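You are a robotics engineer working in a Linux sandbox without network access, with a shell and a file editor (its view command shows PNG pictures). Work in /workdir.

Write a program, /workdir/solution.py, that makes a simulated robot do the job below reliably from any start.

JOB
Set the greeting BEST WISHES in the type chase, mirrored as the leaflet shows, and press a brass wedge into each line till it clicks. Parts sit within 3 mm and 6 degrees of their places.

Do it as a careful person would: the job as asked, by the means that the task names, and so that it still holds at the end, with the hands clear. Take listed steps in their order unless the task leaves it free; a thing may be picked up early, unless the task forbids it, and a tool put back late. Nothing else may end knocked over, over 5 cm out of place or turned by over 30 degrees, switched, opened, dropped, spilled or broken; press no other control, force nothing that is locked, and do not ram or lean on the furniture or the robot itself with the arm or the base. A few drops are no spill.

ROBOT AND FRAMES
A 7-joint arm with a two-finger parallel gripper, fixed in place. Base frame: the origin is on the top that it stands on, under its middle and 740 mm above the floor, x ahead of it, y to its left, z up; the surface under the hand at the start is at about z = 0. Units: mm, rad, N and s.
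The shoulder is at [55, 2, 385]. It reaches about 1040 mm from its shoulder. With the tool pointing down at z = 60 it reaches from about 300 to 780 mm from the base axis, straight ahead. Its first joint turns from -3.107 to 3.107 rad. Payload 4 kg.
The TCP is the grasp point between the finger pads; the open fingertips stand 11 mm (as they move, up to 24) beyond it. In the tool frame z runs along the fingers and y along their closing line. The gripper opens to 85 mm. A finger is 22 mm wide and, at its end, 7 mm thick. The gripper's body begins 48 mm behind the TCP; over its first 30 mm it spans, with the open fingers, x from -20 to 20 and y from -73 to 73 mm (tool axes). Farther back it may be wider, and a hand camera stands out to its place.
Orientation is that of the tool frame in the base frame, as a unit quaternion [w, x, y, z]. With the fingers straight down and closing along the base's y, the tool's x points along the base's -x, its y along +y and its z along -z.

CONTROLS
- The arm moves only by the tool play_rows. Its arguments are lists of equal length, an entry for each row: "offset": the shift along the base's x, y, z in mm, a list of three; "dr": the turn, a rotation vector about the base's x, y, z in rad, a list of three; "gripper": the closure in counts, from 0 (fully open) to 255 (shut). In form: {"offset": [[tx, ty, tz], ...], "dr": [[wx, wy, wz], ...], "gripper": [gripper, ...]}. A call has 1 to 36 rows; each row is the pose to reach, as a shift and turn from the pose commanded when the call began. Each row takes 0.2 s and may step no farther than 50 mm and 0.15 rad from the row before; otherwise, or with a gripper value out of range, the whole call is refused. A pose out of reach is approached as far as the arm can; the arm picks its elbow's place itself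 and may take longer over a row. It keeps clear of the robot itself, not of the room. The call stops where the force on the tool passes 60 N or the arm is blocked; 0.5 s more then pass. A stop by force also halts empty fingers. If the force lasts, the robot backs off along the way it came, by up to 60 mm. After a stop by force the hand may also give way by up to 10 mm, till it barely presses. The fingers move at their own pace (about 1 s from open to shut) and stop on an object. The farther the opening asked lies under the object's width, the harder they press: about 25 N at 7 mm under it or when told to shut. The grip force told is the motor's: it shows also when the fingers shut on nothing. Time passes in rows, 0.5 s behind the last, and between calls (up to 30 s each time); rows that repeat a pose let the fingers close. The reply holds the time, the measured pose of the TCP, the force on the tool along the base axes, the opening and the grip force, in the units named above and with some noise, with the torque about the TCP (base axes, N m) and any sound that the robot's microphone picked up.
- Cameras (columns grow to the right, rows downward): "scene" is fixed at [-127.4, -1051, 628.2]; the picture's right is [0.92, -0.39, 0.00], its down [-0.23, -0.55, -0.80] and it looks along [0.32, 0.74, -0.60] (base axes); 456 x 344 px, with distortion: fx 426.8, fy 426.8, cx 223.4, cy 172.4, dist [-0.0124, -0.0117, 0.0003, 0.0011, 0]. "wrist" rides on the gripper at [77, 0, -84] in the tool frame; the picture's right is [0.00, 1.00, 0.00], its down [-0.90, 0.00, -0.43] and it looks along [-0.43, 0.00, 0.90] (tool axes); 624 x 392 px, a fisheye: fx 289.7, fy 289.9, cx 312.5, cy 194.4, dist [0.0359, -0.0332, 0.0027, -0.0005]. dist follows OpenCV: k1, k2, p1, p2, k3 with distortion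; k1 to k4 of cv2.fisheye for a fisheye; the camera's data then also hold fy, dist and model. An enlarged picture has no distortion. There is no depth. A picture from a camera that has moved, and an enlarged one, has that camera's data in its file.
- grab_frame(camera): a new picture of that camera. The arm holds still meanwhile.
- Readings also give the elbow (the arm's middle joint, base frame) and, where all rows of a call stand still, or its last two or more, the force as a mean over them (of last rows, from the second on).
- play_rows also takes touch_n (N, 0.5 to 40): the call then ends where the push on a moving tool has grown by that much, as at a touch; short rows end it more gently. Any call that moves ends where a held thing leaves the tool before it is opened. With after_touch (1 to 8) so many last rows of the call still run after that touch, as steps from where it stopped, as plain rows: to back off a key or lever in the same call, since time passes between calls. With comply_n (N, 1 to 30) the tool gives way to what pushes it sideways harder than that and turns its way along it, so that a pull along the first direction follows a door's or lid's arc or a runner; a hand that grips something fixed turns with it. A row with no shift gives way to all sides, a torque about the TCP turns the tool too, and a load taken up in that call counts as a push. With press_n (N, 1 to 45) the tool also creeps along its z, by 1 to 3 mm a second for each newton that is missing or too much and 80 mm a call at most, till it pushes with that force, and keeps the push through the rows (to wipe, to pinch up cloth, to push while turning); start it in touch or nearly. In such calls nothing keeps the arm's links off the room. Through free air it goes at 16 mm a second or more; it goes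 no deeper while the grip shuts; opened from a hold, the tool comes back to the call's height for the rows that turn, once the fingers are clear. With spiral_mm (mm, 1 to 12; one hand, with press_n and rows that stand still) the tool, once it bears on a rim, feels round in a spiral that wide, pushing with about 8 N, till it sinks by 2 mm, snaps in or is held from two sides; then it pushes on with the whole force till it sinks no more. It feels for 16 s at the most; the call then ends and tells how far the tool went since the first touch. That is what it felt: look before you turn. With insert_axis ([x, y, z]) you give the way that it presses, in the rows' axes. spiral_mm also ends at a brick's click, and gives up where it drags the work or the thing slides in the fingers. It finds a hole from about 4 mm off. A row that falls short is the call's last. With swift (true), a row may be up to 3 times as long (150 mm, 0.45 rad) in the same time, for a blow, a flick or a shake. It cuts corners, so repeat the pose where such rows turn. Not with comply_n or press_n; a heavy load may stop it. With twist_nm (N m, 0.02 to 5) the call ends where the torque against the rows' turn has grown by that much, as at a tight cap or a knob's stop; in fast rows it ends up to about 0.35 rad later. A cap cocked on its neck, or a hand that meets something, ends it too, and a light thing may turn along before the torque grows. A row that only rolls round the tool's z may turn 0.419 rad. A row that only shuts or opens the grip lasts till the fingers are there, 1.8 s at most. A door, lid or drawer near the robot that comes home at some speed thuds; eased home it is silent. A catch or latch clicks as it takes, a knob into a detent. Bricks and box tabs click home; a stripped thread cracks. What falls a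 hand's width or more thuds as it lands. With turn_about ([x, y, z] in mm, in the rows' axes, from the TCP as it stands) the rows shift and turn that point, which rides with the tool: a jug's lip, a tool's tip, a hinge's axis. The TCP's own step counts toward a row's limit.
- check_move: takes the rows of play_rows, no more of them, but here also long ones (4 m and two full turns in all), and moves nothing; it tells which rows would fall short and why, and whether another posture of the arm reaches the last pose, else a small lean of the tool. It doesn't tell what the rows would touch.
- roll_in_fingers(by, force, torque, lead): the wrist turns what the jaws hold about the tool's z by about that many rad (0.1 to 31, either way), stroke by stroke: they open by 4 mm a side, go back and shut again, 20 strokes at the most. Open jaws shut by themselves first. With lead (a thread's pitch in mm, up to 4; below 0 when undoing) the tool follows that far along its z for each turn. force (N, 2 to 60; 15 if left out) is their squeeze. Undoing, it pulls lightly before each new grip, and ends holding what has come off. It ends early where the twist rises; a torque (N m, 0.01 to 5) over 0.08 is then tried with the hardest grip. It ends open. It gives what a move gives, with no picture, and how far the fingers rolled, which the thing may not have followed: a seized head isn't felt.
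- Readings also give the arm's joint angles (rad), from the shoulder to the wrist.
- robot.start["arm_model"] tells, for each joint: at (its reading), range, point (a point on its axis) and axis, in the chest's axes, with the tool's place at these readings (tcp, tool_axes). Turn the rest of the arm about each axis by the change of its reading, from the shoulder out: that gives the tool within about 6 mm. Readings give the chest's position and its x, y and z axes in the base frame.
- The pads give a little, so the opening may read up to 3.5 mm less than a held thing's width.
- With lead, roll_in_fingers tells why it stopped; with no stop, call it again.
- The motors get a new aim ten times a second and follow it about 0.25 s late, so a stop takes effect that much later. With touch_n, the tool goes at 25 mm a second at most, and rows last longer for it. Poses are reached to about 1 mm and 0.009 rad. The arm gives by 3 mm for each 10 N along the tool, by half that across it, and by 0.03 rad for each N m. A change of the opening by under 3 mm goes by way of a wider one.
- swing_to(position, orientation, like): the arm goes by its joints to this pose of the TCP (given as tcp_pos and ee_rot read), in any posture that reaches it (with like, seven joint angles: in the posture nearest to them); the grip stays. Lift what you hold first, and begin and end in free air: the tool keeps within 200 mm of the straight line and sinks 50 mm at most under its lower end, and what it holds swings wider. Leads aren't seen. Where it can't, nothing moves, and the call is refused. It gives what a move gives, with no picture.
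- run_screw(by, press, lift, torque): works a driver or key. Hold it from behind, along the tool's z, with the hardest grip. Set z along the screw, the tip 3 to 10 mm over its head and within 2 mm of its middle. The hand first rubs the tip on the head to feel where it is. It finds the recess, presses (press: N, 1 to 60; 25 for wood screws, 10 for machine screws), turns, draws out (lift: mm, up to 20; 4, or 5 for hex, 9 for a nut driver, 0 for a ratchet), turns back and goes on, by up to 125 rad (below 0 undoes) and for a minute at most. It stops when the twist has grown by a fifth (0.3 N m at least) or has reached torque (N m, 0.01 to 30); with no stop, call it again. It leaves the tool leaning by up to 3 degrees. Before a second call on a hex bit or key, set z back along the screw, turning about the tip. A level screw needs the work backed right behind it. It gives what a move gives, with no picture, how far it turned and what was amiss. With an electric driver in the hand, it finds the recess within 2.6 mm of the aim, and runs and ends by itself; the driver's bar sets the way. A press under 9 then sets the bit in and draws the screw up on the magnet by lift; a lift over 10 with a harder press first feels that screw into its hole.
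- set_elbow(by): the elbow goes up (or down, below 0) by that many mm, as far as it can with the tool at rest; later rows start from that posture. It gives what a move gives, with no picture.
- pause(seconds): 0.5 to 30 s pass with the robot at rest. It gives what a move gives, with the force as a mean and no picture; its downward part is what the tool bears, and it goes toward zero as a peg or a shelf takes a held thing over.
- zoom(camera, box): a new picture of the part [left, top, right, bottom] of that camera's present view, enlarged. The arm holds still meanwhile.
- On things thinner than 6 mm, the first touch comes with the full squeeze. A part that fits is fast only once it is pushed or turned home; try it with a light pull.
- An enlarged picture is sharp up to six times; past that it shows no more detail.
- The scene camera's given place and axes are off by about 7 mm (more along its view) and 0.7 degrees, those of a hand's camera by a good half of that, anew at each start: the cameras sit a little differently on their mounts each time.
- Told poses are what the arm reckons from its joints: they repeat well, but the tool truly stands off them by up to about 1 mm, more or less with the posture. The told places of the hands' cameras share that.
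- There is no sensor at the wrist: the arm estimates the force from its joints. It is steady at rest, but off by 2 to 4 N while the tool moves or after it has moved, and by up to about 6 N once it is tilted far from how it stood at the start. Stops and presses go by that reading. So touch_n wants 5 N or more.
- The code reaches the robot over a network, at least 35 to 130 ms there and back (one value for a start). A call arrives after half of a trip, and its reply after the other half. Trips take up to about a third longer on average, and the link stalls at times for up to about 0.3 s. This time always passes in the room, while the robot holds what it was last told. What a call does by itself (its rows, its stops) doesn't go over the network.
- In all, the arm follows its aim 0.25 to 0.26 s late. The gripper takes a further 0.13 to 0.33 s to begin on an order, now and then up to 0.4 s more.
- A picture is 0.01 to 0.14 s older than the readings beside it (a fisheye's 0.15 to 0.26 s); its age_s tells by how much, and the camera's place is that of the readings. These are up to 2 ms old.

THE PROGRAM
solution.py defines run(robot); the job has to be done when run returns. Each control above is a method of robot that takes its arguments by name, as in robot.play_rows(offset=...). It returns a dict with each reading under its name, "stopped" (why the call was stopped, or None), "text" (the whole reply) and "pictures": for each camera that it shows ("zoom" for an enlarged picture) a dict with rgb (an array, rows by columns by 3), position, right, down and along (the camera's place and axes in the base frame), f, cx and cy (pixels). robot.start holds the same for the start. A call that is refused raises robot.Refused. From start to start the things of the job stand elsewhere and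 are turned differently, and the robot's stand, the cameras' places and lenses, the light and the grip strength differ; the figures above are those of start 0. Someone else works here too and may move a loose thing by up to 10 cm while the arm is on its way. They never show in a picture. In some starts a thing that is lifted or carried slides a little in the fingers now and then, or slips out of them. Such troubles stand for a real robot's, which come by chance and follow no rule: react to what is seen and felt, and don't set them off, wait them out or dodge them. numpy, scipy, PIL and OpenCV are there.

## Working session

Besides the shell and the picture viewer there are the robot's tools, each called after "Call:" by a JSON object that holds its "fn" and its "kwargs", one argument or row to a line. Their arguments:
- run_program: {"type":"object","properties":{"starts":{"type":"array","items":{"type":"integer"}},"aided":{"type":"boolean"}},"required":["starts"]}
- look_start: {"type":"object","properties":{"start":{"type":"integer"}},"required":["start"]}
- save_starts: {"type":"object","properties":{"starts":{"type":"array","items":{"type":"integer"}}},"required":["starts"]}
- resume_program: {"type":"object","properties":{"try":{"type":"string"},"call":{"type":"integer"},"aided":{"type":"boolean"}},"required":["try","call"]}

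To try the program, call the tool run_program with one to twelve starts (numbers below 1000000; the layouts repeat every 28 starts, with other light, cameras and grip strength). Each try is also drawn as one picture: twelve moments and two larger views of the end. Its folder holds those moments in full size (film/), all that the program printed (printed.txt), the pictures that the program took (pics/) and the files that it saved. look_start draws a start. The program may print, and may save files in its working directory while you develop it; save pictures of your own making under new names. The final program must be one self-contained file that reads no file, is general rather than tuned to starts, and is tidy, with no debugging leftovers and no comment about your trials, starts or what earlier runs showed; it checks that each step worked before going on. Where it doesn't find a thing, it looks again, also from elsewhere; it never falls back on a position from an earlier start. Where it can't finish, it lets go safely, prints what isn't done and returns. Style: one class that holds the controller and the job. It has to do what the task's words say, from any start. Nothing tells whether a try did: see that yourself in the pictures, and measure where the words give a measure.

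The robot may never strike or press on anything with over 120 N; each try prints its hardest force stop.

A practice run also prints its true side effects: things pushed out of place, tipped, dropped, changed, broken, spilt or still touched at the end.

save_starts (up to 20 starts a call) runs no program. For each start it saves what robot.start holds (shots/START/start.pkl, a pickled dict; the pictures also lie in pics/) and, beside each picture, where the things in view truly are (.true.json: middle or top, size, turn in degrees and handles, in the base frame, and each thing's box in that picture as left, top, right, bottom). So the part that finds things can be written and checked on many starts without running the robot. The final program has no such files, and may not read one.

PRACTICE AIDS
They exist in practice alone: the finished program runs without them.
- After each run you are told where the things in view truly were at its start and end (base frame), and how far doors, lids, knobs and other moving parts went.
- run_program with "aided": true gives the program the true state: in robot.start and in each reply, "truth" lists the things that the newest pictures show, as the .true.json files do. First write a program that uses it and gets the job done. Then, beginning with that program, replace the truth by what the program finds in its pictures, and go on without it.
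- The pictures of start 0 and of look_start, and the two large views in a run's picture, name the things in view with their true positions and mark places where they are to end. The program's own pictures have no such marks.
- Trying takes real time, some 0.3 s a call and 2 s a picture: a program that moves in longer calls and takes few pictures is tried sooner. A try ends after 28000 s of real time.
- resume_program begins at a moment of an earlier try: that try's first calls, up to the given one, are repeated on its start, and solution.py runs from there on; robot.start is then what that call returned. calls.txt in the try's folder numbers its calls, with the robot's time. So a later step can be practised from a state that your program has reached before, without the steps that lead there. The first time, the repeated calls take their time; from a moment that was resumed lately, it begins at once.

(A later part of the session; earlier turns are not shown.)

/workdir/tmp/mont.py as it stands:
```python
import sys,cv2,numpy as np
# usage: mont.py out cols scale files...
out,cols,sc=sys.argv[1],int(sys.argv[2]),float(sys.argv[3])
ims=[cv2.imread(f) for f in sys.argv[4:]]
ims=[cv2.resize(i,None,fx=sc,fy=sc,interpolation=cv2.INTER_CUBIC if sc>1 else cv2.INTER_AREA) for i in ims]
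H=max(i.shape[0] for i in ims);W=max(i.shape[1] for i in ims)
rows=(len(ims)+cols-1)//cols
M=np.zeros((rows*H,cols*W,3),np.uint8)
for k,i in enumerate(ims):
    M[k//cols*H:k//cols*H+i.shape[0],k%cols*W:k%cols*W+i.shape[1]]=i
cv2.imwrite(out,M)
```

View /workdir/tmp/a.png

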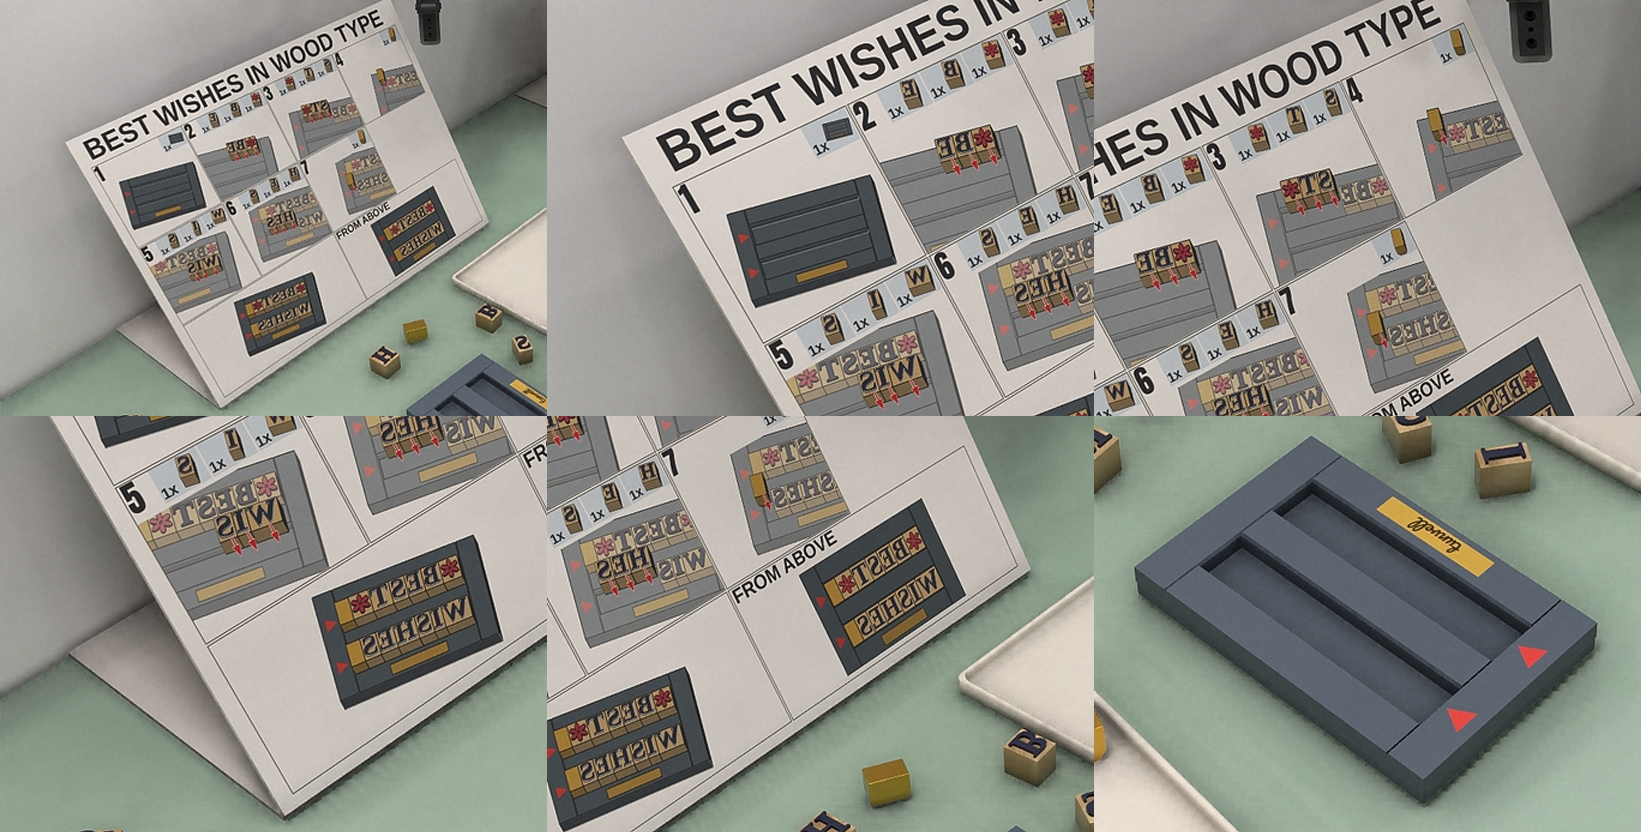

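View /workdir/runs/004_start1/film.png

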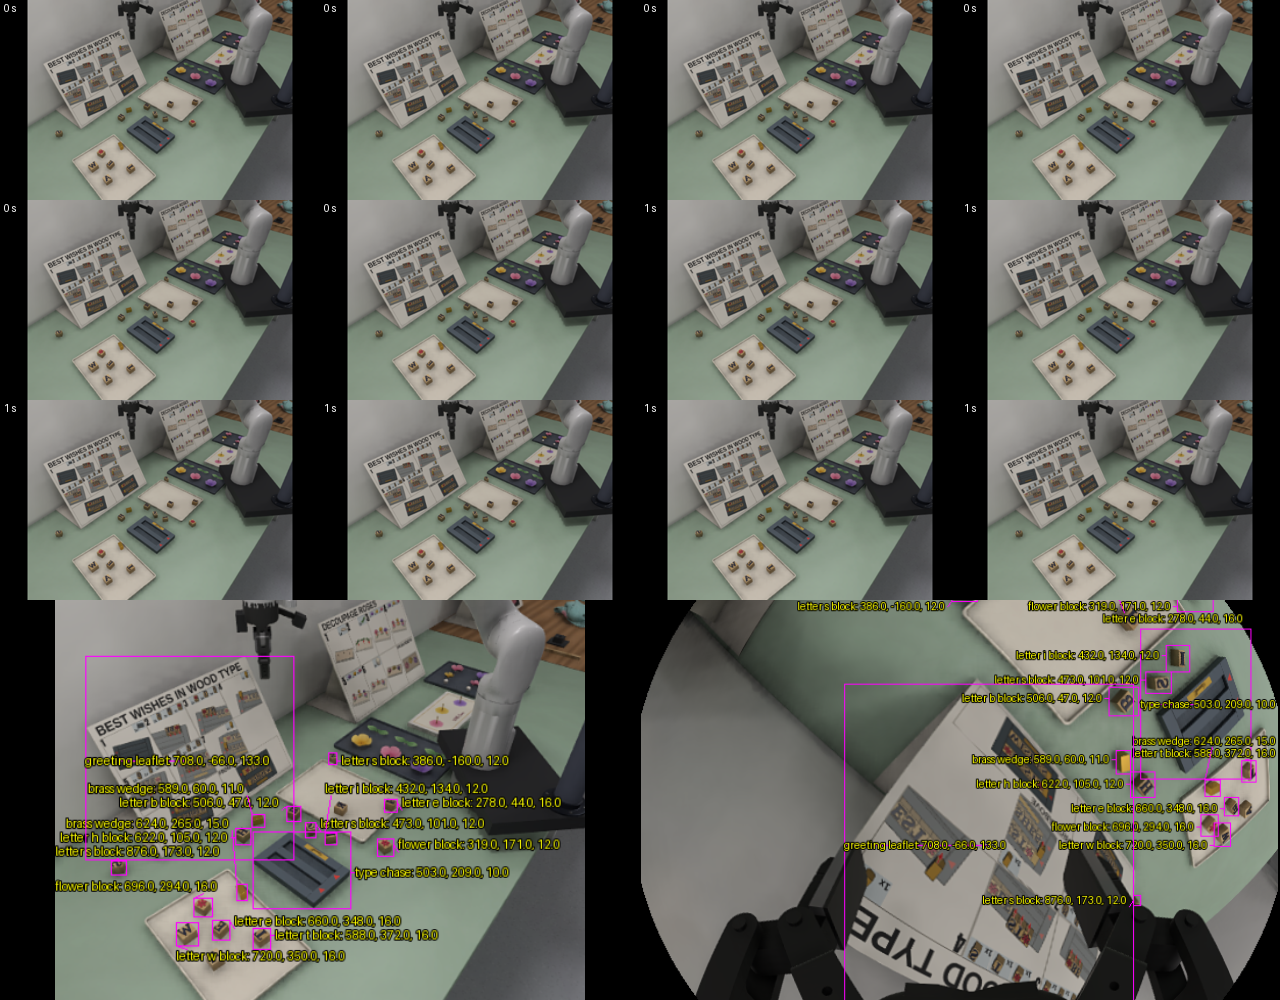

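```bash
cd /workdir; cat > tmp/m2.py <<'E'
import pickle,numpy as np,json
def truth(s):
    T={}
    for c in('scene','wrist'):
        for t in json.load(open(f'shots/{s}/pics/000_{c}.true.json'))['things']:
            T[(t['name'],tuple(t['centre']))]=t
    return list(T.values())
for s in range(28):
    d=pickle.load(open(f'shots/{s}/start.pkl','rb'))
    w=d['pictures']['wrist']
    T=truth(s)
    B=[t for t in T if 'block' in t['name'] or 'wedge' in t['name']]
    P=np.array([t['centre'][:2] for t in B])
    D=np.linalg.norm(P[:,None]-P[None],axis=2)+np.eye(len(P))*1e3
    r=np.linalg.norm(P-[60,0],axis=1)
    print(s,d['chest position'],d['arm_model']['point'][0],np.round(d['joint angles'],1).tolist(),'f',w['f'],'mind',D.min().round(),'near',P[r.argmin()],'far',P[r.argmax()],r.max().round(), sorted(set(t['foot_top_z'][0] for t in B)))
E
python3 tmp/m2.py
```

```text
0 [0.0, 0.3, 384.7] [60.0, 0.0, -128.3] [-1.9, 0.5, 0.1, 1.5, -0.0, 1.1, -1.2] f 289.7 mind 41.0 near [259. -43.] far [ 379. -667.] 739.0 [0.0, 4.0]
1 [0.1, -0.2, 384.8] [60.0, 0.0, -128.3] [0.1, 0.7, 0.7, 1.5, -0.5, 1.2, -2.4] f 289.7 mind 53.0 near [278.  44.] far [876. 173.] 834.0 [0.0, 4.0]
2 [0.1, -0.0, 384.9] [60.0, 0.0, -128.3] [-0.8, 0.6, 0.1, 1.5, -0.0, 1.0, -2.3] f 289.7 mind 44.0 near [ 240. -153.] far [ 190. -756.] 767.0 [0.0, 4.0]
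3 [0.1, -0.0, 384.7] [60.0, 0.0, -128.3] [-0.3, 0.6, 0.4, 1.4, -0.2, 1.2, -2.4] f 289.7 mind 52.0 near [ 311. -101.] far [ 525. -727.] 863.0 [0.0, 4.0]
4 [0.1, -0.1, 384.8] [60.0, 0.0, -128.3] [-0.2, 0.5, 0.5, 1.4, -0.2, 1.3, -2.4] f 289.7 mind 49.0 near [209. 131.] far [ 917. -152.] 870.0 [0.0, 4.0]
5 [-0.1, -0.2, 384.7] [60.0, 0.0, -128.3] [-0.4, 0.8, -1.0, 1.5, 0.7, 1.2, 2.4] f 289.7 mind 51.0 near [341. 112.] far [ 688. -454.] 775.0 [0.0, 4.0]
6 [0.1, 0.2, 384.8] [60.0, 0.0, -128.3] [-0.2, 0.5, 0.5, 1.5, -0.2, 1.2, -2.4] f 289.7 mind 50.0 near [284.  36.] far [ 735. -337.] 754.0 [0.0, 4.0]
7 [0.0, 0.2, 384.8] [60.0, 0.0, -128.3] [-0.0, 0.5, 0.6, 1.5, -0.3, 1.3, -2.5] f 289.7 mind 51.0 near [ 298. -119.] far [ 450. -707.] 807.0 [0.0, 4.0]
8 [-0.1, 0.2, 384.7] [60.0, 0.0, -128.3] [0.5, 0.5, -0.2, 1.5, 0.1, 1.2, 2.4] f 289.7 mind 42.0 near [262.  16.] far [824. 438.] 881.0 [0.0, 4.0]
9 [-0.1, -0.1, 384.8] [60.0, 0.0, -128.3] [-0.6, 0.6, 0.1, 1.6, -0.1, 1.0, -2.3] f 289.7 mind 44.0 near [244. -45.] far [835. -34.] 776.0 [0.0, 4.0]
10 [0.0, 0.1, 384.8] [60.0, 0.0, -128.3] [1.4, 0.4, -0.1, 1.6, 0.1, 1.1, 1.6] f 289.7 mind 49.0 near [109. 314.] far [621. 474.] 734.0 [0.0, 4.0]
11 [-0.2, -0.1, 384.9] [60.0, 0.0, -128.3] [-0.3, 0.5, 0.4, 1.4, -0.2, 1.3, -2.4] f 289.7 mind 43.0 near [251. -92.] far [ 432. -717.] 808.0 [0.0, 4.0]
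12 [-0.2, 0.1, 384.9] [60.0, 0.0, -128.3] [-1.1, 0.4, 0.1, 1.8, -0.0, 1.0, -1.9] f 289.7 mind 48.0 near [257.  -4.] far [ 417. -706.] 791.0 [0.0, 4.0]
13 [-0.0, 0.0, 384.9] [60.0, 0.0, -128.3] [0.1, 0.5, -0.6, 1.5, 0.3, 1.2, 2.4] f 289.7 mind 51.0 near [253. 130.] far [796. 266.] 783.0 [0.0, 4.0]
14 [-0.0, -0.1, 384.7] [60.0, 0.0, -128.3] [-1.3, 0.6, 0.1, 1.4, -0.1, 1.1, -1.7] f 289.7 mind 53.0 near [274. -14.] far [ 244. -696.] 720.0 [0.0, 4.0]
15 [-0.0, -0.1, 384.9] [60.0, 0.0, -128.3] [-1.5, 0.5, 0.1, 1.4, -0.0, 1.2, -1.6] f 289.7 mind 62.0 near [ 276. -111.] far [ 438. -742.] 833.0 [0.0, 4.0]
16 [-0.0, -0.1, 384.5] [60.0, 0.0, -128.3] [0.3, 0.6, 0.9, 1.5, -0.5, 1.3, -2.5] f 289.7 mind 45.0 near [340.  89.] far [794. 547.] 915.0 [0.0, 4.0]
17 [0.1, -0.1, 384.8] [60.0, 0.0, -128.3] [-1.3, 0.7, 0.1, 1.4, -0.0, 1.0, -1.7] f 289.7 mind 44.0 near [ 245. -226.] far [ 394. -762.] 832.0 [0.0, 4.0]
18 [0.0, -0.2, 384.8] [60.0, 0.0, -128.3] [0.4, 0.6, 0.9, 1.5, -0.5, 1.2, -2.5] f 289.7 mind 45.0 near [313. 173.] far [ 916. -201.] 879.0 [0.0, 4.0]
19 [-0.1, -0.0, 384.8] [60.0, 0.0, -128.3] [1.3, 0.5, -0.1, 1.6, 0.1, 1.1, 1.7] f 289.7 mind 42.0 near [198. 298.] far [669. 593.] 850.0 [0.0, 4.0]
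20 [-0.1, 0.1, 384.8] [60.0, 0.0, -128.3] [-1.8, 0.5, 0.1, 1.5, -0.0, 1.1, -1.2] f 289.7 mind 52.0 near [ 113. -260.] far [ 574. -650.] 829.0 [0.0, 4.0]
21 [0.0, 0.2, 384.7] [60.0, 0.0, -128.3] [-0.5, 0.3, 0.2, 2.0, -0.1, 0.9, -2.4] f 289.7 mind 63.0 near [ 296. -207.] far [ 478. -754.] 862.0 [0.0, 4.0]
22 [0.1, -0.0, 384.8] [60.0, 0.0, -128.3] [-0.0, 0.5, 0.7, 1.5, -0.3, 1.2, -2.4] f 289.7 mind 56.0 near [  87. -278.] far [ 511. -639.] 782.0 [0.0, 4.0]
23 [-0.1, -0.0, 384.7] [60.0, 0.0, -128.3] [-1.0, 0.4, 0.1, 1.7, -0.0, 1.1, -2.1] f 289.7 mind 49.0 near [ 272. -106.] far [ 426. -559.] 668.0 [0.0, 4.0]
24 [-0.1, 0.2, 384.9] [60.0, 0.0, -128.3] [-1.1, 0.3, 0.1, 1.6, -0.0, 1.2, -2.0] f 289.7 mind 37.0 near [133.  46.] far [ 692. -421.] 759.0 [0.0, 4.0]
25 [0.2, -0.1, 384.8] [60.0, 0.0, -128.3] [-1.9, 0.5, 0.1, 1.6, -0.0, 1.0, -1.2] f 289.7 mind 46.0 near [347. -81.] far [ 536. -706.] 851.0 [0.0, 4.0]
26 [0.0, 0.2, 384.8] [60.0, 0.0, -128.3] [1.1, 0.4, -0.1, 1.8, 0.1, 0.9, 1.9] f 289.7 mind 42.0 near [198. 298.] far [797. 284.] 790.0 [0.0, 4.0]
27 [-0.1, -0.1, 384.8] [60.0, 0.0, -128.3] [-0.8, 0.5, 0.2, 1.4, -0.1, 1.2, -2.1] f 289.7 mind 52.0 near [340. -84.] far [ 494. -768.] 882.0 [0.0, 4.0]
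```

```bash
cd /workdir; cat > solution.py <<'E'
import numpy as np, cv2, pickle
from scipy.spatial.transform import Rotation as Ro
def down(yaw,tilt=0):
    # camera side (tool +x) points along yaw
    c,s=np.cos(yaw),np.sin(yaw)
    R=np.array([[c,s,0],[s,-c,0],[0,0,-1.]])
    return R@Ro.from_rotvec([0,tilt,0]).as_matrix()
class C:
    def __init__(s,r):
        s.r=r; q=r.start['ee_rot']; s.p=np.array(r.start['tcp_pos']); s.R=Ro.from_quat(q[1:]+q[:1]).as_matrix(); s.g=0; s.log=[]
    def go(s,p,R=None,g=None,step=40,hold=1,**k):
        R=s.R if R is None else R; g=s.g if g is None else g
        d=np.array(p,float)-s.p; w=Ro.from_matrix(R@s.R.T).as_rotvec()
        n=int(max(1,np.ceil(np.linalg.norm(d)/step),np.ceil(np.linalg.norm(w)/0.13)))
        f=[min(1,(i+1)/n) for i in range(n+hold)]
        o=s.r.play_rows(offset=[(d*t).tolist() for t in f],dr=[(w*t).tolist() for t in f],gripper=[g]*len(f),**k)
        s.p=np.array(p,float); s.R=R; s.g=g
        print('go',np.round(p,1),o['text'].replace('\n',' | '),list(o['pictures']) if 'pictures' in o else None)
        return o
    def shot(s,name,box=None,cam='wrist'):
        o=s.r.grab_frame(camera=cam) if box is None else s.r.zoom(camera=cam,box=box)
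        s.log.append((name,o)); pickle.dump(s.log,open('log.pkl','wb'))
        print(name,o['text'][:200],list(o.keys()))
    def cam_at(s,target,dist,yaw,pitch=0):
        # camera looks at target from dist, leaning by pitch from the vertical
        R=down(yaw,np.arcsin(0.43)+pitch)
        al=R@np.array([-0.43,0,0.903])
        return np.array(target)-al*dist-R@np.array([77,0,-84.]),R
def run(robot):
    c=C(robot)
    c.shot('grip',[160,0,230,70],'scene')
    c.go([549,-162,400])
    ya=np.radians(-136+90+180)
    c.go([560,100,330],down(ya))
    c.shot('a')
    p,R=c.cam_at([708,-66,133],330,ya,-0.85); print(p,R)
    c.go(p,R)
    c.shot('b')
    for b in ([160,80,320,190],[300,80,460,190],[160,160,320,270],[300,160,460,270]): c.shot('leaf',b)
    p,R=c.cam_at([503,209,19],230,np.radians(-138)); print(p,R)
    c.go(p,R)
    c.shot('chase'); c.shot('chasez',[192,110,432,280]); c.shot('grip',[120,120,300,270],'scene')
    p,R=c.cam_at([503,209,19],190,np.radians(-138),-0.8); print(p,R)
    c.go(p,R)
    c.shot('chase'); c.shot('chasez',[162,110,462,280]); c.shot('grip',[120,120,300,270],'scene')
    p,R=c.cam_at([589,60,11],220,np.radians(-164+0),-0.8); print(p,R)
    c.go(p+[0,0,40],R);c.go(p,R)
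    c.shot('w'); c.shot('wz',[262,160,362,230])
E
```

```text
(no output)
```

Call:
{"fn": "run_program", "kwargs": {
  "starts": [1]
}}

```text
start 1: the program ran to its end; ended at 16 s after 22 calls; force stops 0; side effects: none; picture: runs/005_start1/film.png
truly, at the start (base frame, mm): type chase middle [503.0, 209.0, 10.0], turned -48.0 degrees; flower block middle [696.0, 294.0, 16.0], turned 54.0 degrees; letter b block middle [506.0, 47.0, 12.0], turned 51.0 degrees; letter e block middle [660.0, 348.0, 16.0], turned 140.0 degrees; letter s block middle [473.0, 101.0, 12.0], turned -165.0 degrees; letter t block middle [588.0, 372.0, 16.0], turned -53.0 degrees; flower block middle [319.0, 171.0, 12.0], turned -153.0 degrees; letter w block middle [720.0, 350.0, 16.0], turned -142.0 degrees; letter i block middle [432.0, 134.0, 12.0], turned -84.0 degrees; letter s block middle [386.0, -160.0, 12.0], turned 15.0 degrees; letter h block middle [622.0, 105.0, 12.0], turned 49.0 degrees; letter e block middle [278.0, 44.0, 16.0], turned 57.0 degrees; letter s block middle [876.0, 173.0, 12.0], turned 89.0 degrees; brass wedge middle [624.0, 265.0, 15.0], turned -158.0 degrees; brass wedge middle [589.0, 60.0, 11.0], turned 106.0 degrees; greeting leaflet middle [708.0, -66.0, 133.0], turned -136.0 degrees
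truly, at the end (base frame, mm): type chase middle [503.0, 209.0, 10.0], turned -48.0 degrees; flower block middle [696.0, 294.0, 16.0], turned 54.0 degrees; letter b block middle [506.0, 47.0, 12.0], turned 51.0 degrees; letter e block middle [660.0, 348.0, 16.0], turned 140.0 degrees; letter s block middle [473.0, 101.0, 12.0], turned -165.0 degrees; letter t block middle [588.0, 372.0, 16.0], turned -53.0 degrees; flower block middle [319.0, 171.0, 12.0], turned -153.0 degrees; letter w block middle [720.0, 350.0, 16.0], turned -142.0 degrees; letter i block middle [432.0, 134.0, 12.0], turned -84.0 degrees; letter s block middle [386.0, -160.0, 12.0], turned 15.0 degrees; letter h block middle [622.0, 105.0, 12.0], turned 49.0 degrees; letter e block middle [278.0, 44.0, 16.0], turned 57.0 degrees; letter s block middle [876.0, 173.0, 12.0], turned 89.0 degrees; brass wedge middle [624.0, 265.0, 15.0], turned -158.0 degrees; brass wedge middle [589.0, 60.0, 11.0], turned 106.0 degrees; letter r block middle [396.0, 45.0, 16.0], turned -127.0 degrees
es; it has an f, cx and cy of its own ['stopped', 'text', '2.39 times; it has an f, cx and cy of its own', 'pictures']
grip 2.31 times; it has an f, cx and cy of its own ['stopped', 'text', '2.31 times; it has an f, cx and cy of its own', 'pictures']
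[477.07447008 185.65654801  99.45834355] [[-0.69667603 -0.66913061  0.25866338]
 [-0.62728991  0.74314483  0.23290156]
 [-0.34806592  0.         -0.93747006]]
go [477.1 185.7  99.5] time: 12.5 | tcp_pos: [475.2, 156.5, 106.5] | ee_rot: [0.169, -0.392, 0.903, 0.059] | ft_force: [0.5, -1.4, -0.2] | wrist_torque: [0.23, 0.06, -0.02] | grip_width: 85.1 | grasp_force: 0.0 | joint angles: [1.052, 1.222, 1.333, 2.232, -1.784, 1.299, -1.094] | elbow: [266.0, 340.2, 523.0] | joints allow a turn about the tool's z of: [2.094, -4.363] | chest position: [0.1, -0.2, 384.8] | chest axes: [[1.0, 0.0, 0.0], [0.0, 1.0, 0.0], [0.0, 0.0, 1.0]] []
chase taken ['stopped', 'text', 'taken', 'pictures']
chasez 1.85 times; it has an f, cx and cy of its own ['stopped', 'text', '1.85 times; it has an f, cx and cy of its own', 'pictures']
grip 2.31 times; it has an f, cx and cy of its own ['stopped', 'text', '2.31 times; it has an f, cx and cy of its own', 'pictures']
[534.77646673  44.45165203 112.36435722] [[-0.90115406 -0.27563736  0.33458243]
 [-0.25840177  0.9612617   0.09593997]
 [-0.34806592  0.         -0.93747006]]
go [534.8  44.5 152.4] time: 14.6 | tcp_pos: [533.0, 15.5, 160.1] | ee_rot: [0.176, -0.18, 0.968, 0.018] | ft_force: [-0.5, -0.3, -0.3] | wrist_torque: [0.07, -0.15, -0.08] | grip_width: 85.1 | grasp_force: 0.0 | joint angles: [0.796, 1.145, 1.456, 2.136, -1.632, 1.269, -1.395] | elbow: [338.0, 268.1, 552.9] | joints allow a turn about the tool's z of: [1.571, -4.538] | chest position: [0.1, -0.2, 384.8] | chest axes: [[1.0, -0.0001, 0.0], [0.0001, 1.0, 0.0], [0.0, 0.0, 1.0]] []
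go [534.8  44.5 112.4] time: 15.5 | tcp_pos: [532.5, 15.3, 119.7] | ee_rot: [0.176, -0.18, 0.968, 0.018] | ft_force: [0.5, -1.9, -1.0] | wrist_torque: [0.27, 0.13, 0.1] | grip_width: 85.1 | grasp_force: 0.1 | joint angles: [0.77, 1.227, 1.381, 2.154, -1.749, 1.262, -1.337] | elbow: [353.0, 270.0, 520.8] | joints allow a turn about the tool's z of: [1.745, -4.538] | chest position: [0.1, -0.2, 384.8] | chest axes: [[1.0, 0.0, 0.0], [0.0, 1.0, 0.0], [0.0, 0.0, 1.0]] []
w taken ['stopped', 'text', 'taken', 'pictures']
wz 6.15 times; it has an f, cx and cy of its own ['stopped', 'text', '6.15 times; it has an f, cx and cy of its own', 'pictures']
```

```bash
cd /workdir; grep '^go' runs/005_start1/printed.txt | cut -c1-420 | head -5; ls runs/005_start1 runs/005_start1/pics | grep -v json | tr '\n' ' '; P=runs/005_start1/pics; python3 tmp/mont.py tmp/a.png 3 0.9 $(ls $P/*.png | tail -n +3 | head -9);python3 tmp/mont.py tmp/b.png 3 0.9 $(ls $P/*.png | tail -n +12)
```

```text
go [ 549 -162  400] time: 1.5 | tcp_pos: [549.3, -162.3, 400.3] | ee_rot: [0.001, 0.0, 1.0, 0.001] | ft_force: [-1.8, 0.1, -1.1] | wrist_torque: [-0.13, -0.34, -0.1] | grip_width: 85.1 | grasp_force: 0.1 | joint angles: [0.099, 0.572, 0.78, 1.223, -0.394, 1.494, -2.517] | elbow: [291.0, 15.9, 736.1] | joints allow a turn about the tool's z of: [0.873, -6.283] | chest position: [0.1, -0.2, 384.8] | chest axes: [[1.0, 
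go [560 100 330] time: 4.2 | tcp_pos: [557.8, 71.3, 336.8] | ee_rot: [0.003, 0.349, 0.937, 0.003] | ft_force: [-1.4, 1.0, -0.2] | wrist_torque: [0.0, -0.07, -0.25] | grip_width: 85.1 | grasp_force: 0.1 | joint angles: [0.775, 1.262, 2.03, 1.433, -1.3, 2.046, -3.056] | elbow: [358.0, 271.1, 506.9] | out of reach, approached as far as the arm can: row 7 (row 7: joint 6, 7 at its end (1 is at the shoulder); short by 30.
go [607.9  37.6 304. ] time: 5.9 | tcp_pos: [606.1, 9.5, 311.3] | ee_rot: [0.182, 0.341, 0.918, -0.088] | ft_force: [-0.9, -1.2, -0.8] | wrist_torque: [0.17, -0.14, 0.09] | grip_width: 85.1 | grasp_force: 0.1 | joint angles: [0.892, 1.363, 2.04, 1.634, -1.328, 1.607, -3.005] | elbow: [331.0, 312.1, 466.0] | joints allow a turn about the tool's z of: [0.0, -6.283] | chest position: [0.1, -0.2, 384.8] | chest axes: [[1
go [527.8 231.4 140.1] time: 10.0 | tcp_pos: [525.5, 202.6, 147.4] | ee_rot: [-0.209, -0.389, 0.894, -0.069] | ft_force: [-1.4, -0.8, 0.3] | wrist_torque: [0.09, -0.28, -0.04] | grip_width: 85.1 | grasp_force: 0.2 | joint angles: [0.939, 1.391, 1.401, 1.089, -0.995, 1.796, -2.166] | elbow: [314.1, 329.0, 454.0] | joints allow a turn about the tool's z of: [0.873, -6.283] | chest position: [0.1, -0.2, 384.8] | chest a
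go [477.1 185.7  99.5] time: 12.5 | tcp_pos: [475.2, 156.5, 106.5] | ee_rot: [0.169, -0.392, 0.903, 0.059] | ft_force: [0.5, -1.4, -0.2] | wrist_torque: [0.23, 0.06, -0.02] | grip_width: 85.1 | grasp_force: 0.0 | joint angles: [1.052, 1.222, 1.333, 2.232, -1.784, 1.299, -1.094] | elbow: [266.0, 340.2, 523.0] | joints allow a turn about the tool's z of: [2.094, -4.363] | chest position: [0.1, -0.2, 384.8] | chest axes
runs/005_start1: calls.txt film film.png log.pkl pics printed.txt solution.py  runs/005_start1/pics: 000_scene.png 000_wrist.png 001_zoom.png 004_wrist.png 007_wrist.png 008_zoom.png 009_zoom.png 010_zoom.png 011_zoom.png 013_wrist.png 014_zoom.png 015_zoom.png 018_wrist.png 019_zoom.png 020_zoom.png 023_wrist.png 024_zoom.png 
```

View /workdir/tmp/a.png

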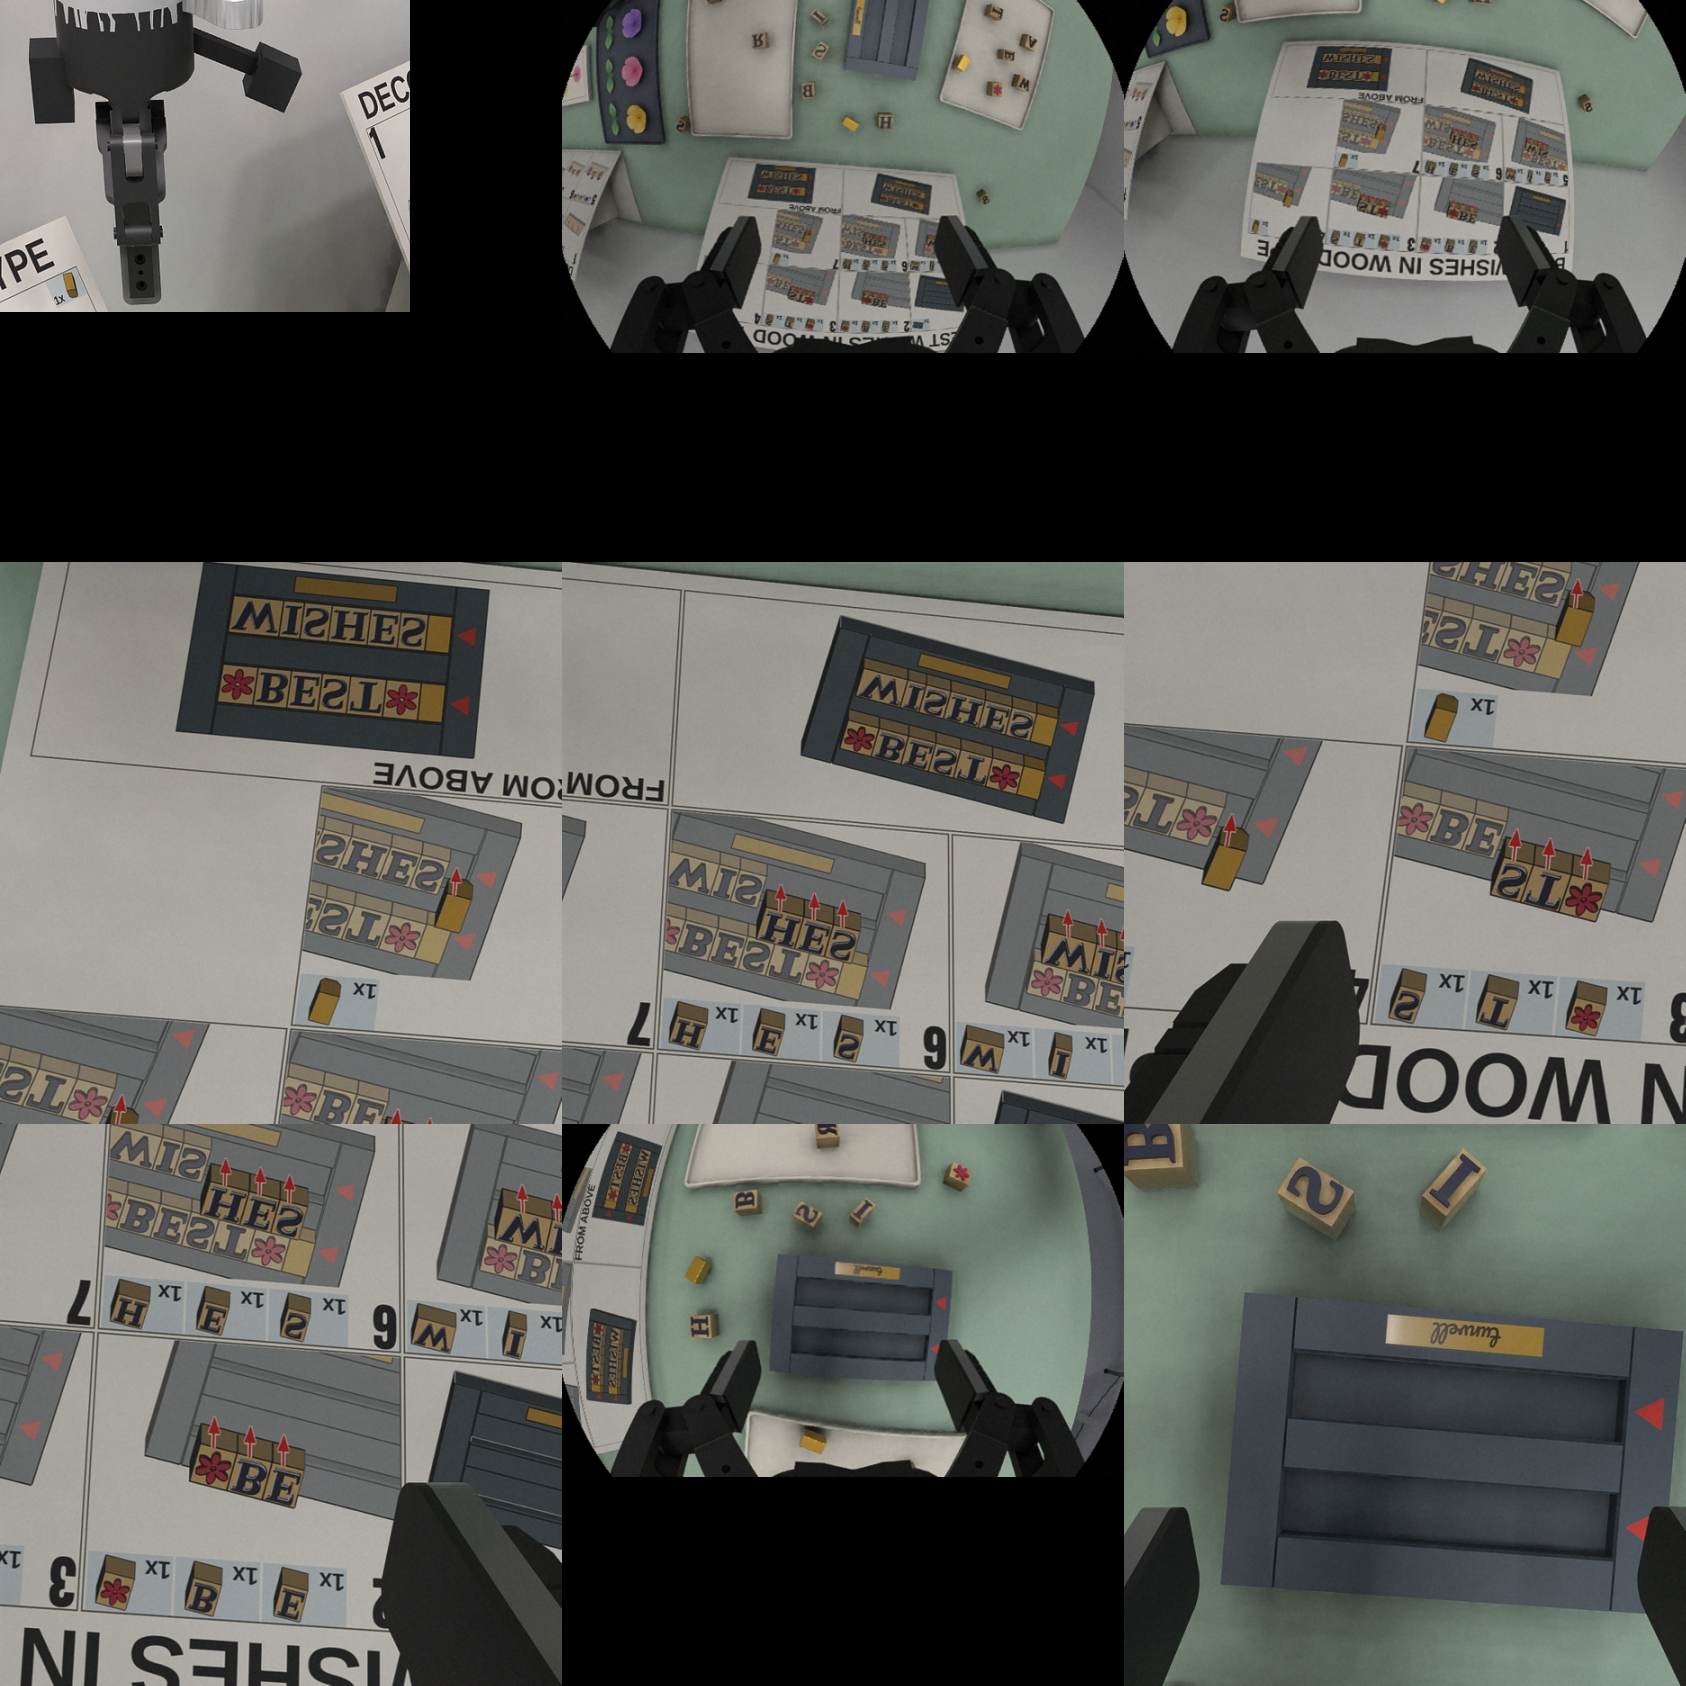

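View /workdir/tmp/b.png

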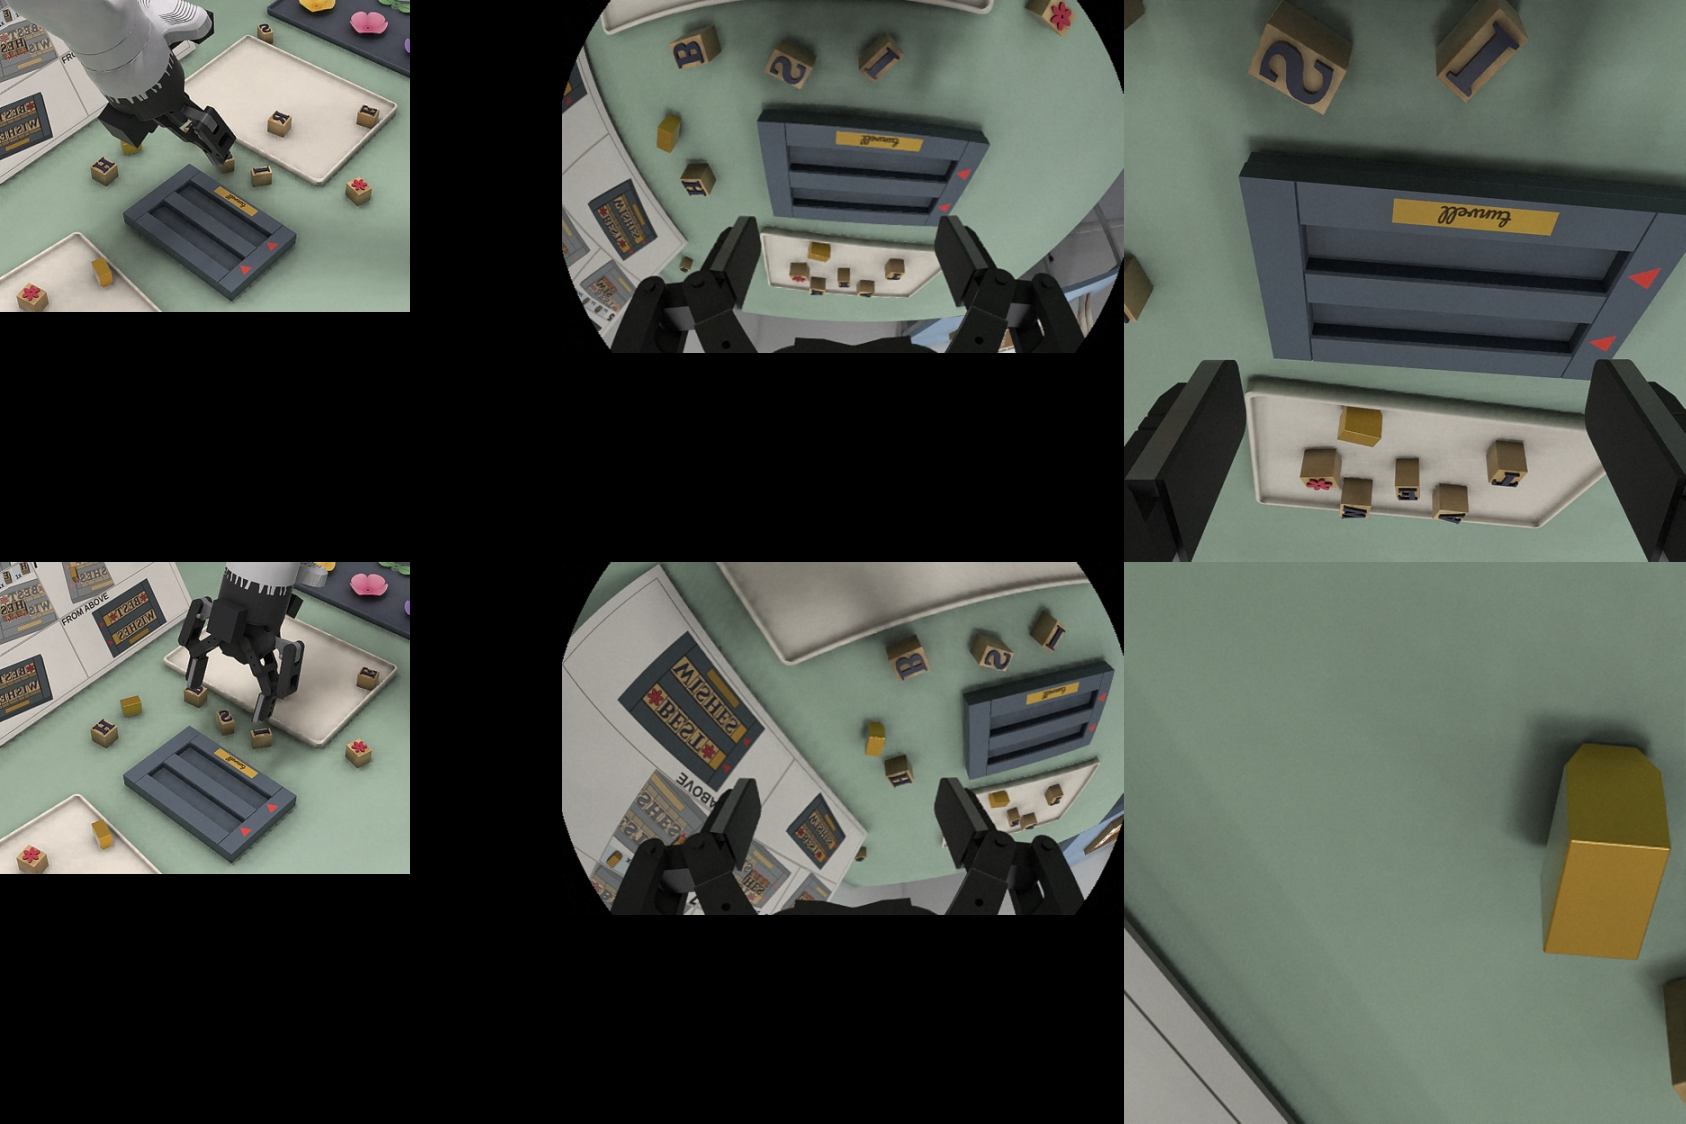

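```bash
cd /workdir; cat > tmp/base.py <<'E'
import numpy as np, cv2, pickle, time
from scipy.spatial.transform import Rotation as Ro
def down(yaw,tilt=0):
    c,s=np.cos(yaw),np.sin(yaw)
    R=np.array([[c,s,0],[s,-c,0],[0,0,-1.]])
    return R@Ro.from_rotvec([0,tilt,0]).as_matrix()
def quat(R):
    q=Ro.from_matrix(R).as_quat(); return [float(q[3]),*map(float,q[:3])]
class C:
    def __init__(s,r):
        s.r=r; s.sync(r.start); s.g=0; s.log=[]; s.o=r.start
    def sync(s,o):
        q=o['ee_rot']; s.p=np.array(o['tcp_pos']); s.R=Ro.from_quat(q[1:]+q[:1]).as_matrix()
    def show(s,n,o):
        s.o=o
        ex={k:v for k,v in o.items() if k not in ('text','time','tcp_pos','ee_rot','ft_force','wrist_torque','grip_width','grasp_force','joint angles','elbow','chest position','chest axes','pictures','truth') and not k.startswith('joints allow') and v is not None}
        print(n,o['time'],o['tcp_pos'],'F',o['ft_force'],'w',o['grip_width'],o['grasp_force'],'q',np.round(o['joint angles'],2).tolist(),ex or '')
    def swing(s,p,R,like):
        o=s.r.swing_to(position=list(map(float,p)),orientation=quat(R),like=list(map(float,like))); s.p=np.array(p,float); s.R=R; s.show('swing',o); return o
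    def go(s,p=None,R=None,g=None,step=40,hold=1,**k):
        p=s.p if p is None else p
        R=s.R if R is None else R; g=s.g if g is None else g
        d=np.array(p,float)-s.p; w=Ro.from_matrix(R@s.R.T).as_rotvec()
        n=int(max(1,np.ceil(np.linalg.norm(d)/step),np.ceil(np.linalg.norm(w)/0.13)))
        f=[min(1,(i+1)/n) for i in range(n+hold)]
        o=s.r.play_rows(offset=[(d*t).tolist() for t in f],dr=[(w*t).tolist() for t in f],gripper=[g]*len(f),**k)
        s.p=np.array(p,float); s.R=R; s.g=g
        s.show('go '+str(np.round(p,1).tolist()),o)
        if o['stopped'] or 'out of reach' in o['text']: s.sync(o)
        return o
    def shot(s,name,box=None,cam='wrist'):
        o=s.r.grab_frame(camera=cam) if box is None else s.r.zoom(camera=cam,box=box)
        s.log.append((name,o,s.o)); pickle.dump(s.log,open('log.pkl','wb')); return o
    def cam_at(s,target,dist,yaw,pitch=0):
        R=down(yaw,np.arcsin(0.43)+pitch)
        al=R@np.array([-0.43,0,0.903])
        return np.array(target)-al*dist-R@np.array([77,0,-84.]),R
E
cat tmp/base.py > solution.py; cat >> solution.py <<'E'
def run(robot):
    c=C(robot); t0=time.time()
    c.go([247,-388,400])
    c.shot('s',[60,60,220,180],'scene')
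    c.swing([300,-300,350],down(np.radians(135)),[0.9,0.4,0,1.5,0,1.1,0])
    print(robot.check_move(offset=[[0,0,-100],[500,0,-100]],dr=[[0,0,0],[0,0,0]],gripper=[0,0]))
    c.go(R=down(np.radians(45)))
    c.go(R=down(np.radians(-30)))
    c.go(R=down(np.radians(135)))
    c.go([380,-50,300],down(np.radians(170)))
    c.shot('w')
    c.go([380,30,250],down(np.radians(180),-0.5))
    c.shot('w'); o=c.shot('wz',[200,20,420,240]); print({k:(v.shape if k=='rgb' else v) for k,v in o['pictures']['zoom'].items()})
    c.go([380,30,250],down(np.radians(180),0))
    c.go([380,30,250],down(np.radians(90),0))
    c.go([380,30,250],down(np.radians(20),0))
    c.shot('w');o=c.shot('wz',[0,0,624,392]); print({k:(v.shape if k=='rgb' else v) for k,v in o['pictures']['zoom'].items()})
    c.go([380,30,250],down(np.radians(90),0))
    c.go([200,-500,150],down(np.radians(90),0))
    for g in (0,60,120,150,170,185,200,230,255):
        c.go(g=g,hold=0)
    c.shot('s',[0,60,230,260],'scene')
    print(time.time()-t0)
E
```

```text
(no output)
```

Call:
{"fn": "run_program", "kwargs": {
  "starts": [24]
}}

```text
start 24: the program ran to its end; ended at 57 s after 29 calls; force stops 0; side effects: none; picture: runs/006_start24/film.png
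truly, at the start (base frame, mm): type chase middle [408.0, -268.0, 10.0], turned 49.0 degrees; flower block middle [243.0, -98.0, 16.0], turned -144.0 degrees; letter b block middle [487.0, -366.0, 16.0], turned -57.0 degrees; letter e block middle [320.0, -26.0, 16.0], turned -174.0 degrees; letter s block middle [323.0, -419.0, 12.0], turned 15.0 degrees; letter t block middle [218.0, 135.0, 12.0], turned -115.0 degrees; flower block middle [259.0, -307.0, 12.0], turned 31.0 degrees; letter w block middle [228.0, -368.0, 12.0], turned -132.0 degrees; letter i block middle [465.0, -117.0, 12.0], turned 173.0 degrees; letter s block middle [309.0, -365.0, 12.0], turned 128.0 degrees; letter h block middle [133.0, 46.0, 12.0], turned 10.0 degrees; letter e block middle [730.0, -302.0, 12.0], turned -93.0 degrees; letter s block middle [543.0, -209.0, 12.0], turned -46.0 degrees; brass wedge middle [297.0, -244.0, 11.0], turned -111.0 degrees; brass wedge middle [692.0, -421.0, 11.0], turned 156.0 degrees; letter r block middle [520.0, -382.0, 16.0], turned -37.0 degrees
truly, at the end (base frame, mm): type chase middle [408.0, -268.0, 10.0], turned 49.0 degrees; flower block middle [243.0, -98.0, 16.0], turned -144.0 degrees; letter b block middle [487.0, -366.0, 16.0], turned -57.0 degrees; letter e block middle [320.0, -26.0, 16.0], turned -174.0 degrees; letter s block middle [323.0, -419.0, 12.0], turned 15.0 degrees; letter t block middle [218.0, 135.0, 12.0], turned -115.0 degrees; flower block middle [259.0, -307.0, 12.0], turned 31.0 degrees; letter w block middle [228.0, -368.0, 12.0], turned -132.0 degrees; letter i block middle [465.0, -117.0, 12.0], turned 173.0 degrees; letter s block middle [309.0, -365.0, 12.0], turned 128.0 degrees; letter h block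 middle [133.0, 46.0, 12.0], turned 10.0 degrees; letter e block middle [730.0, -302.0, 12.0], turned -93.0 degrees; letter s block middle [543.0, -209.0, 12.0], turned -46.0 degrees; brass wedge middle [297.0, -244.0, 11.0], turned -111.0 degrees; brass wedge middle [692.0, -421.0, 11.0], turned 156.0 degrees; letter r block middle [520.0, -382.0, 16.0], turned -37.0 degrees
547, -0.0263,  0.7554]), 'along': array([ 0.7553, -0.0177, -0.6552]), 'f': 688.0, 'cx': 319.8, 'cy': 502.5, 'age_s': 0.205, 'rgb': (624, 624, 3)}
go [380, 30, 250] 32.2 [380.6, 30.5, 249.7] F [0.5, -1.6, 1.2] w 85.1 0.0 q [2.23, -0.8, 1.6, 2.16, 0.9, 1.16, 2.05] 
go [380, 30, 250] 35.6 [380.5, 30.0, 250.0] F [0.1, -1.9, 1.3] w 85.1 0.0 q [2.33, -0.48, 2.0, 2.16, 0.58, 0.86, 0.88] 
go [380, 30, 250] 38.5 [380.7, 29.9, 249.9] F [0.9, 0.8, 1.6] w 85.1 0.0 q [2.52, -0.35, 2.34, 2.15, 0.35, 0.78, -0.06] 
{'position': array([453.2,  55.8, 334.1]), 'right': array([ 0.342 , -0.9397, -0.0056]), 'down': array([-0.8459, -0.3104,  0.4338]), 'along': array([-0.4094, -0.1436, -0.901 ]), 'f': 145.5, 'cx': 311.8, 'cy': 311.8, 'age_s': 0.202, 'rgb': (624, 624, 3)}
go [380, 30, 250] 41.5 [380.4, 30.2, 249.8] F [0.6, -2.0, 2.5] w 85.1 0.2 q [2.33, -0.48, 2.0, 2.16, 0.58, 0.86, 0.88] 
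go [200, -500, 150] 45.5 [200.4, -499.7, 149.5] F [0.5, -0.8, 1.2] w 85.1 0.0 q [1.27, -1.03, 2.15, 1.6, 0.96, 1.06, 2.17] 
go [200.0, -500.0, 150.0] 46.3 [200.7, -499.4, 149.5] F [0.8, -1.3, 2.1] w 85.1 0.0 q [1.27, -1.03, 2.15, 1.6, 0.96, 1.06, 2.17] {'mean force': [1.02, -1.3, 1.82]}
go [200.0, -500.0, 150.0] 47.7 [200.7, -499.4, 149.5] F [0.6, -1.0, 2.5] w 65.1 0.0 q [1.27, -1.03, 2.15, 1.6, 0.96, 1.06, 2.17] {'mean force': [0.97, -1.06, 2.27]}
go [200.0, -500.0, 150.0] 49.0 [200.7, -499.4, 149.4] F [0.3, -1.1, 2.6] w 45.3 0.2 q [1.27, -1.03, 2.15, 1.6, 0.96, 1.06, 2.17] {'mean force': [0.52, -1.15, 2.38]}
go [200.0, -500.0, 150.0] 50.2 [200.7, -499.5, 149.4] F [0.6, -0.6, 2.5] w 35.2 0.0 q [1.27, -1.03, 2.15, 1.6, 0.96, 1.06, 2.17] {'mean force': [0.59, -0.74, 2.66]}
go [200.0, -500.0, 150.0] 51.4 [200.7, -499.5, 149.4] F [1.1, -0.4, 1.9] w 28.3 0.0 q [1.27, -1.03, 2.15, 1.6, 0.96, 1.06, 2.17] {'mean force': [0.91, -0.45, 1.93]}
go [200.0, -500.0, 150.0] 53.1 [200.6, -499.5, 149.3] F [0.3, 0.0, 1.9] w 23.2 0.0 q [1.27, -1.03, 2.15, 1.6, 0.96, 1.06, 2.17] {'mean force': [0.77, 0.05, 1.83]}
go [200.0, -500.0, 150.0] 54.9 [200.6, -499.5, 149.3] F [0.6, -0.1, 2.2] w 18.4 0.0 q [1.27, -1.03, 2.15, 1.6, 0.96, 1.06, 2.17] {'mean force': [0.54, -0.13, 2.18]}
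go [200.0, -500.0, 150.0] 56.1 [200.6, -499.5, 149.2] F [0.6, 0.3, 2.7] w 8.5 0.0 q [1.27, -1.03, 2.15, 1.6, 0.96, 1.06, 2.17] {'mean force': [0.65, -0.01, 2.61]}
go [200.0, -500.0, 150.0] 57.3 [200.6, -499.4, 150.2] F [-0.6, 0.2, 2.4] w 0.0 35.0 q [1.27, -1.02, 2.15, 1.6, 0.96, 1.06, 2.17] {'mean force': [-0.03, 0.29, 2.53]}
36.71145582199097
```

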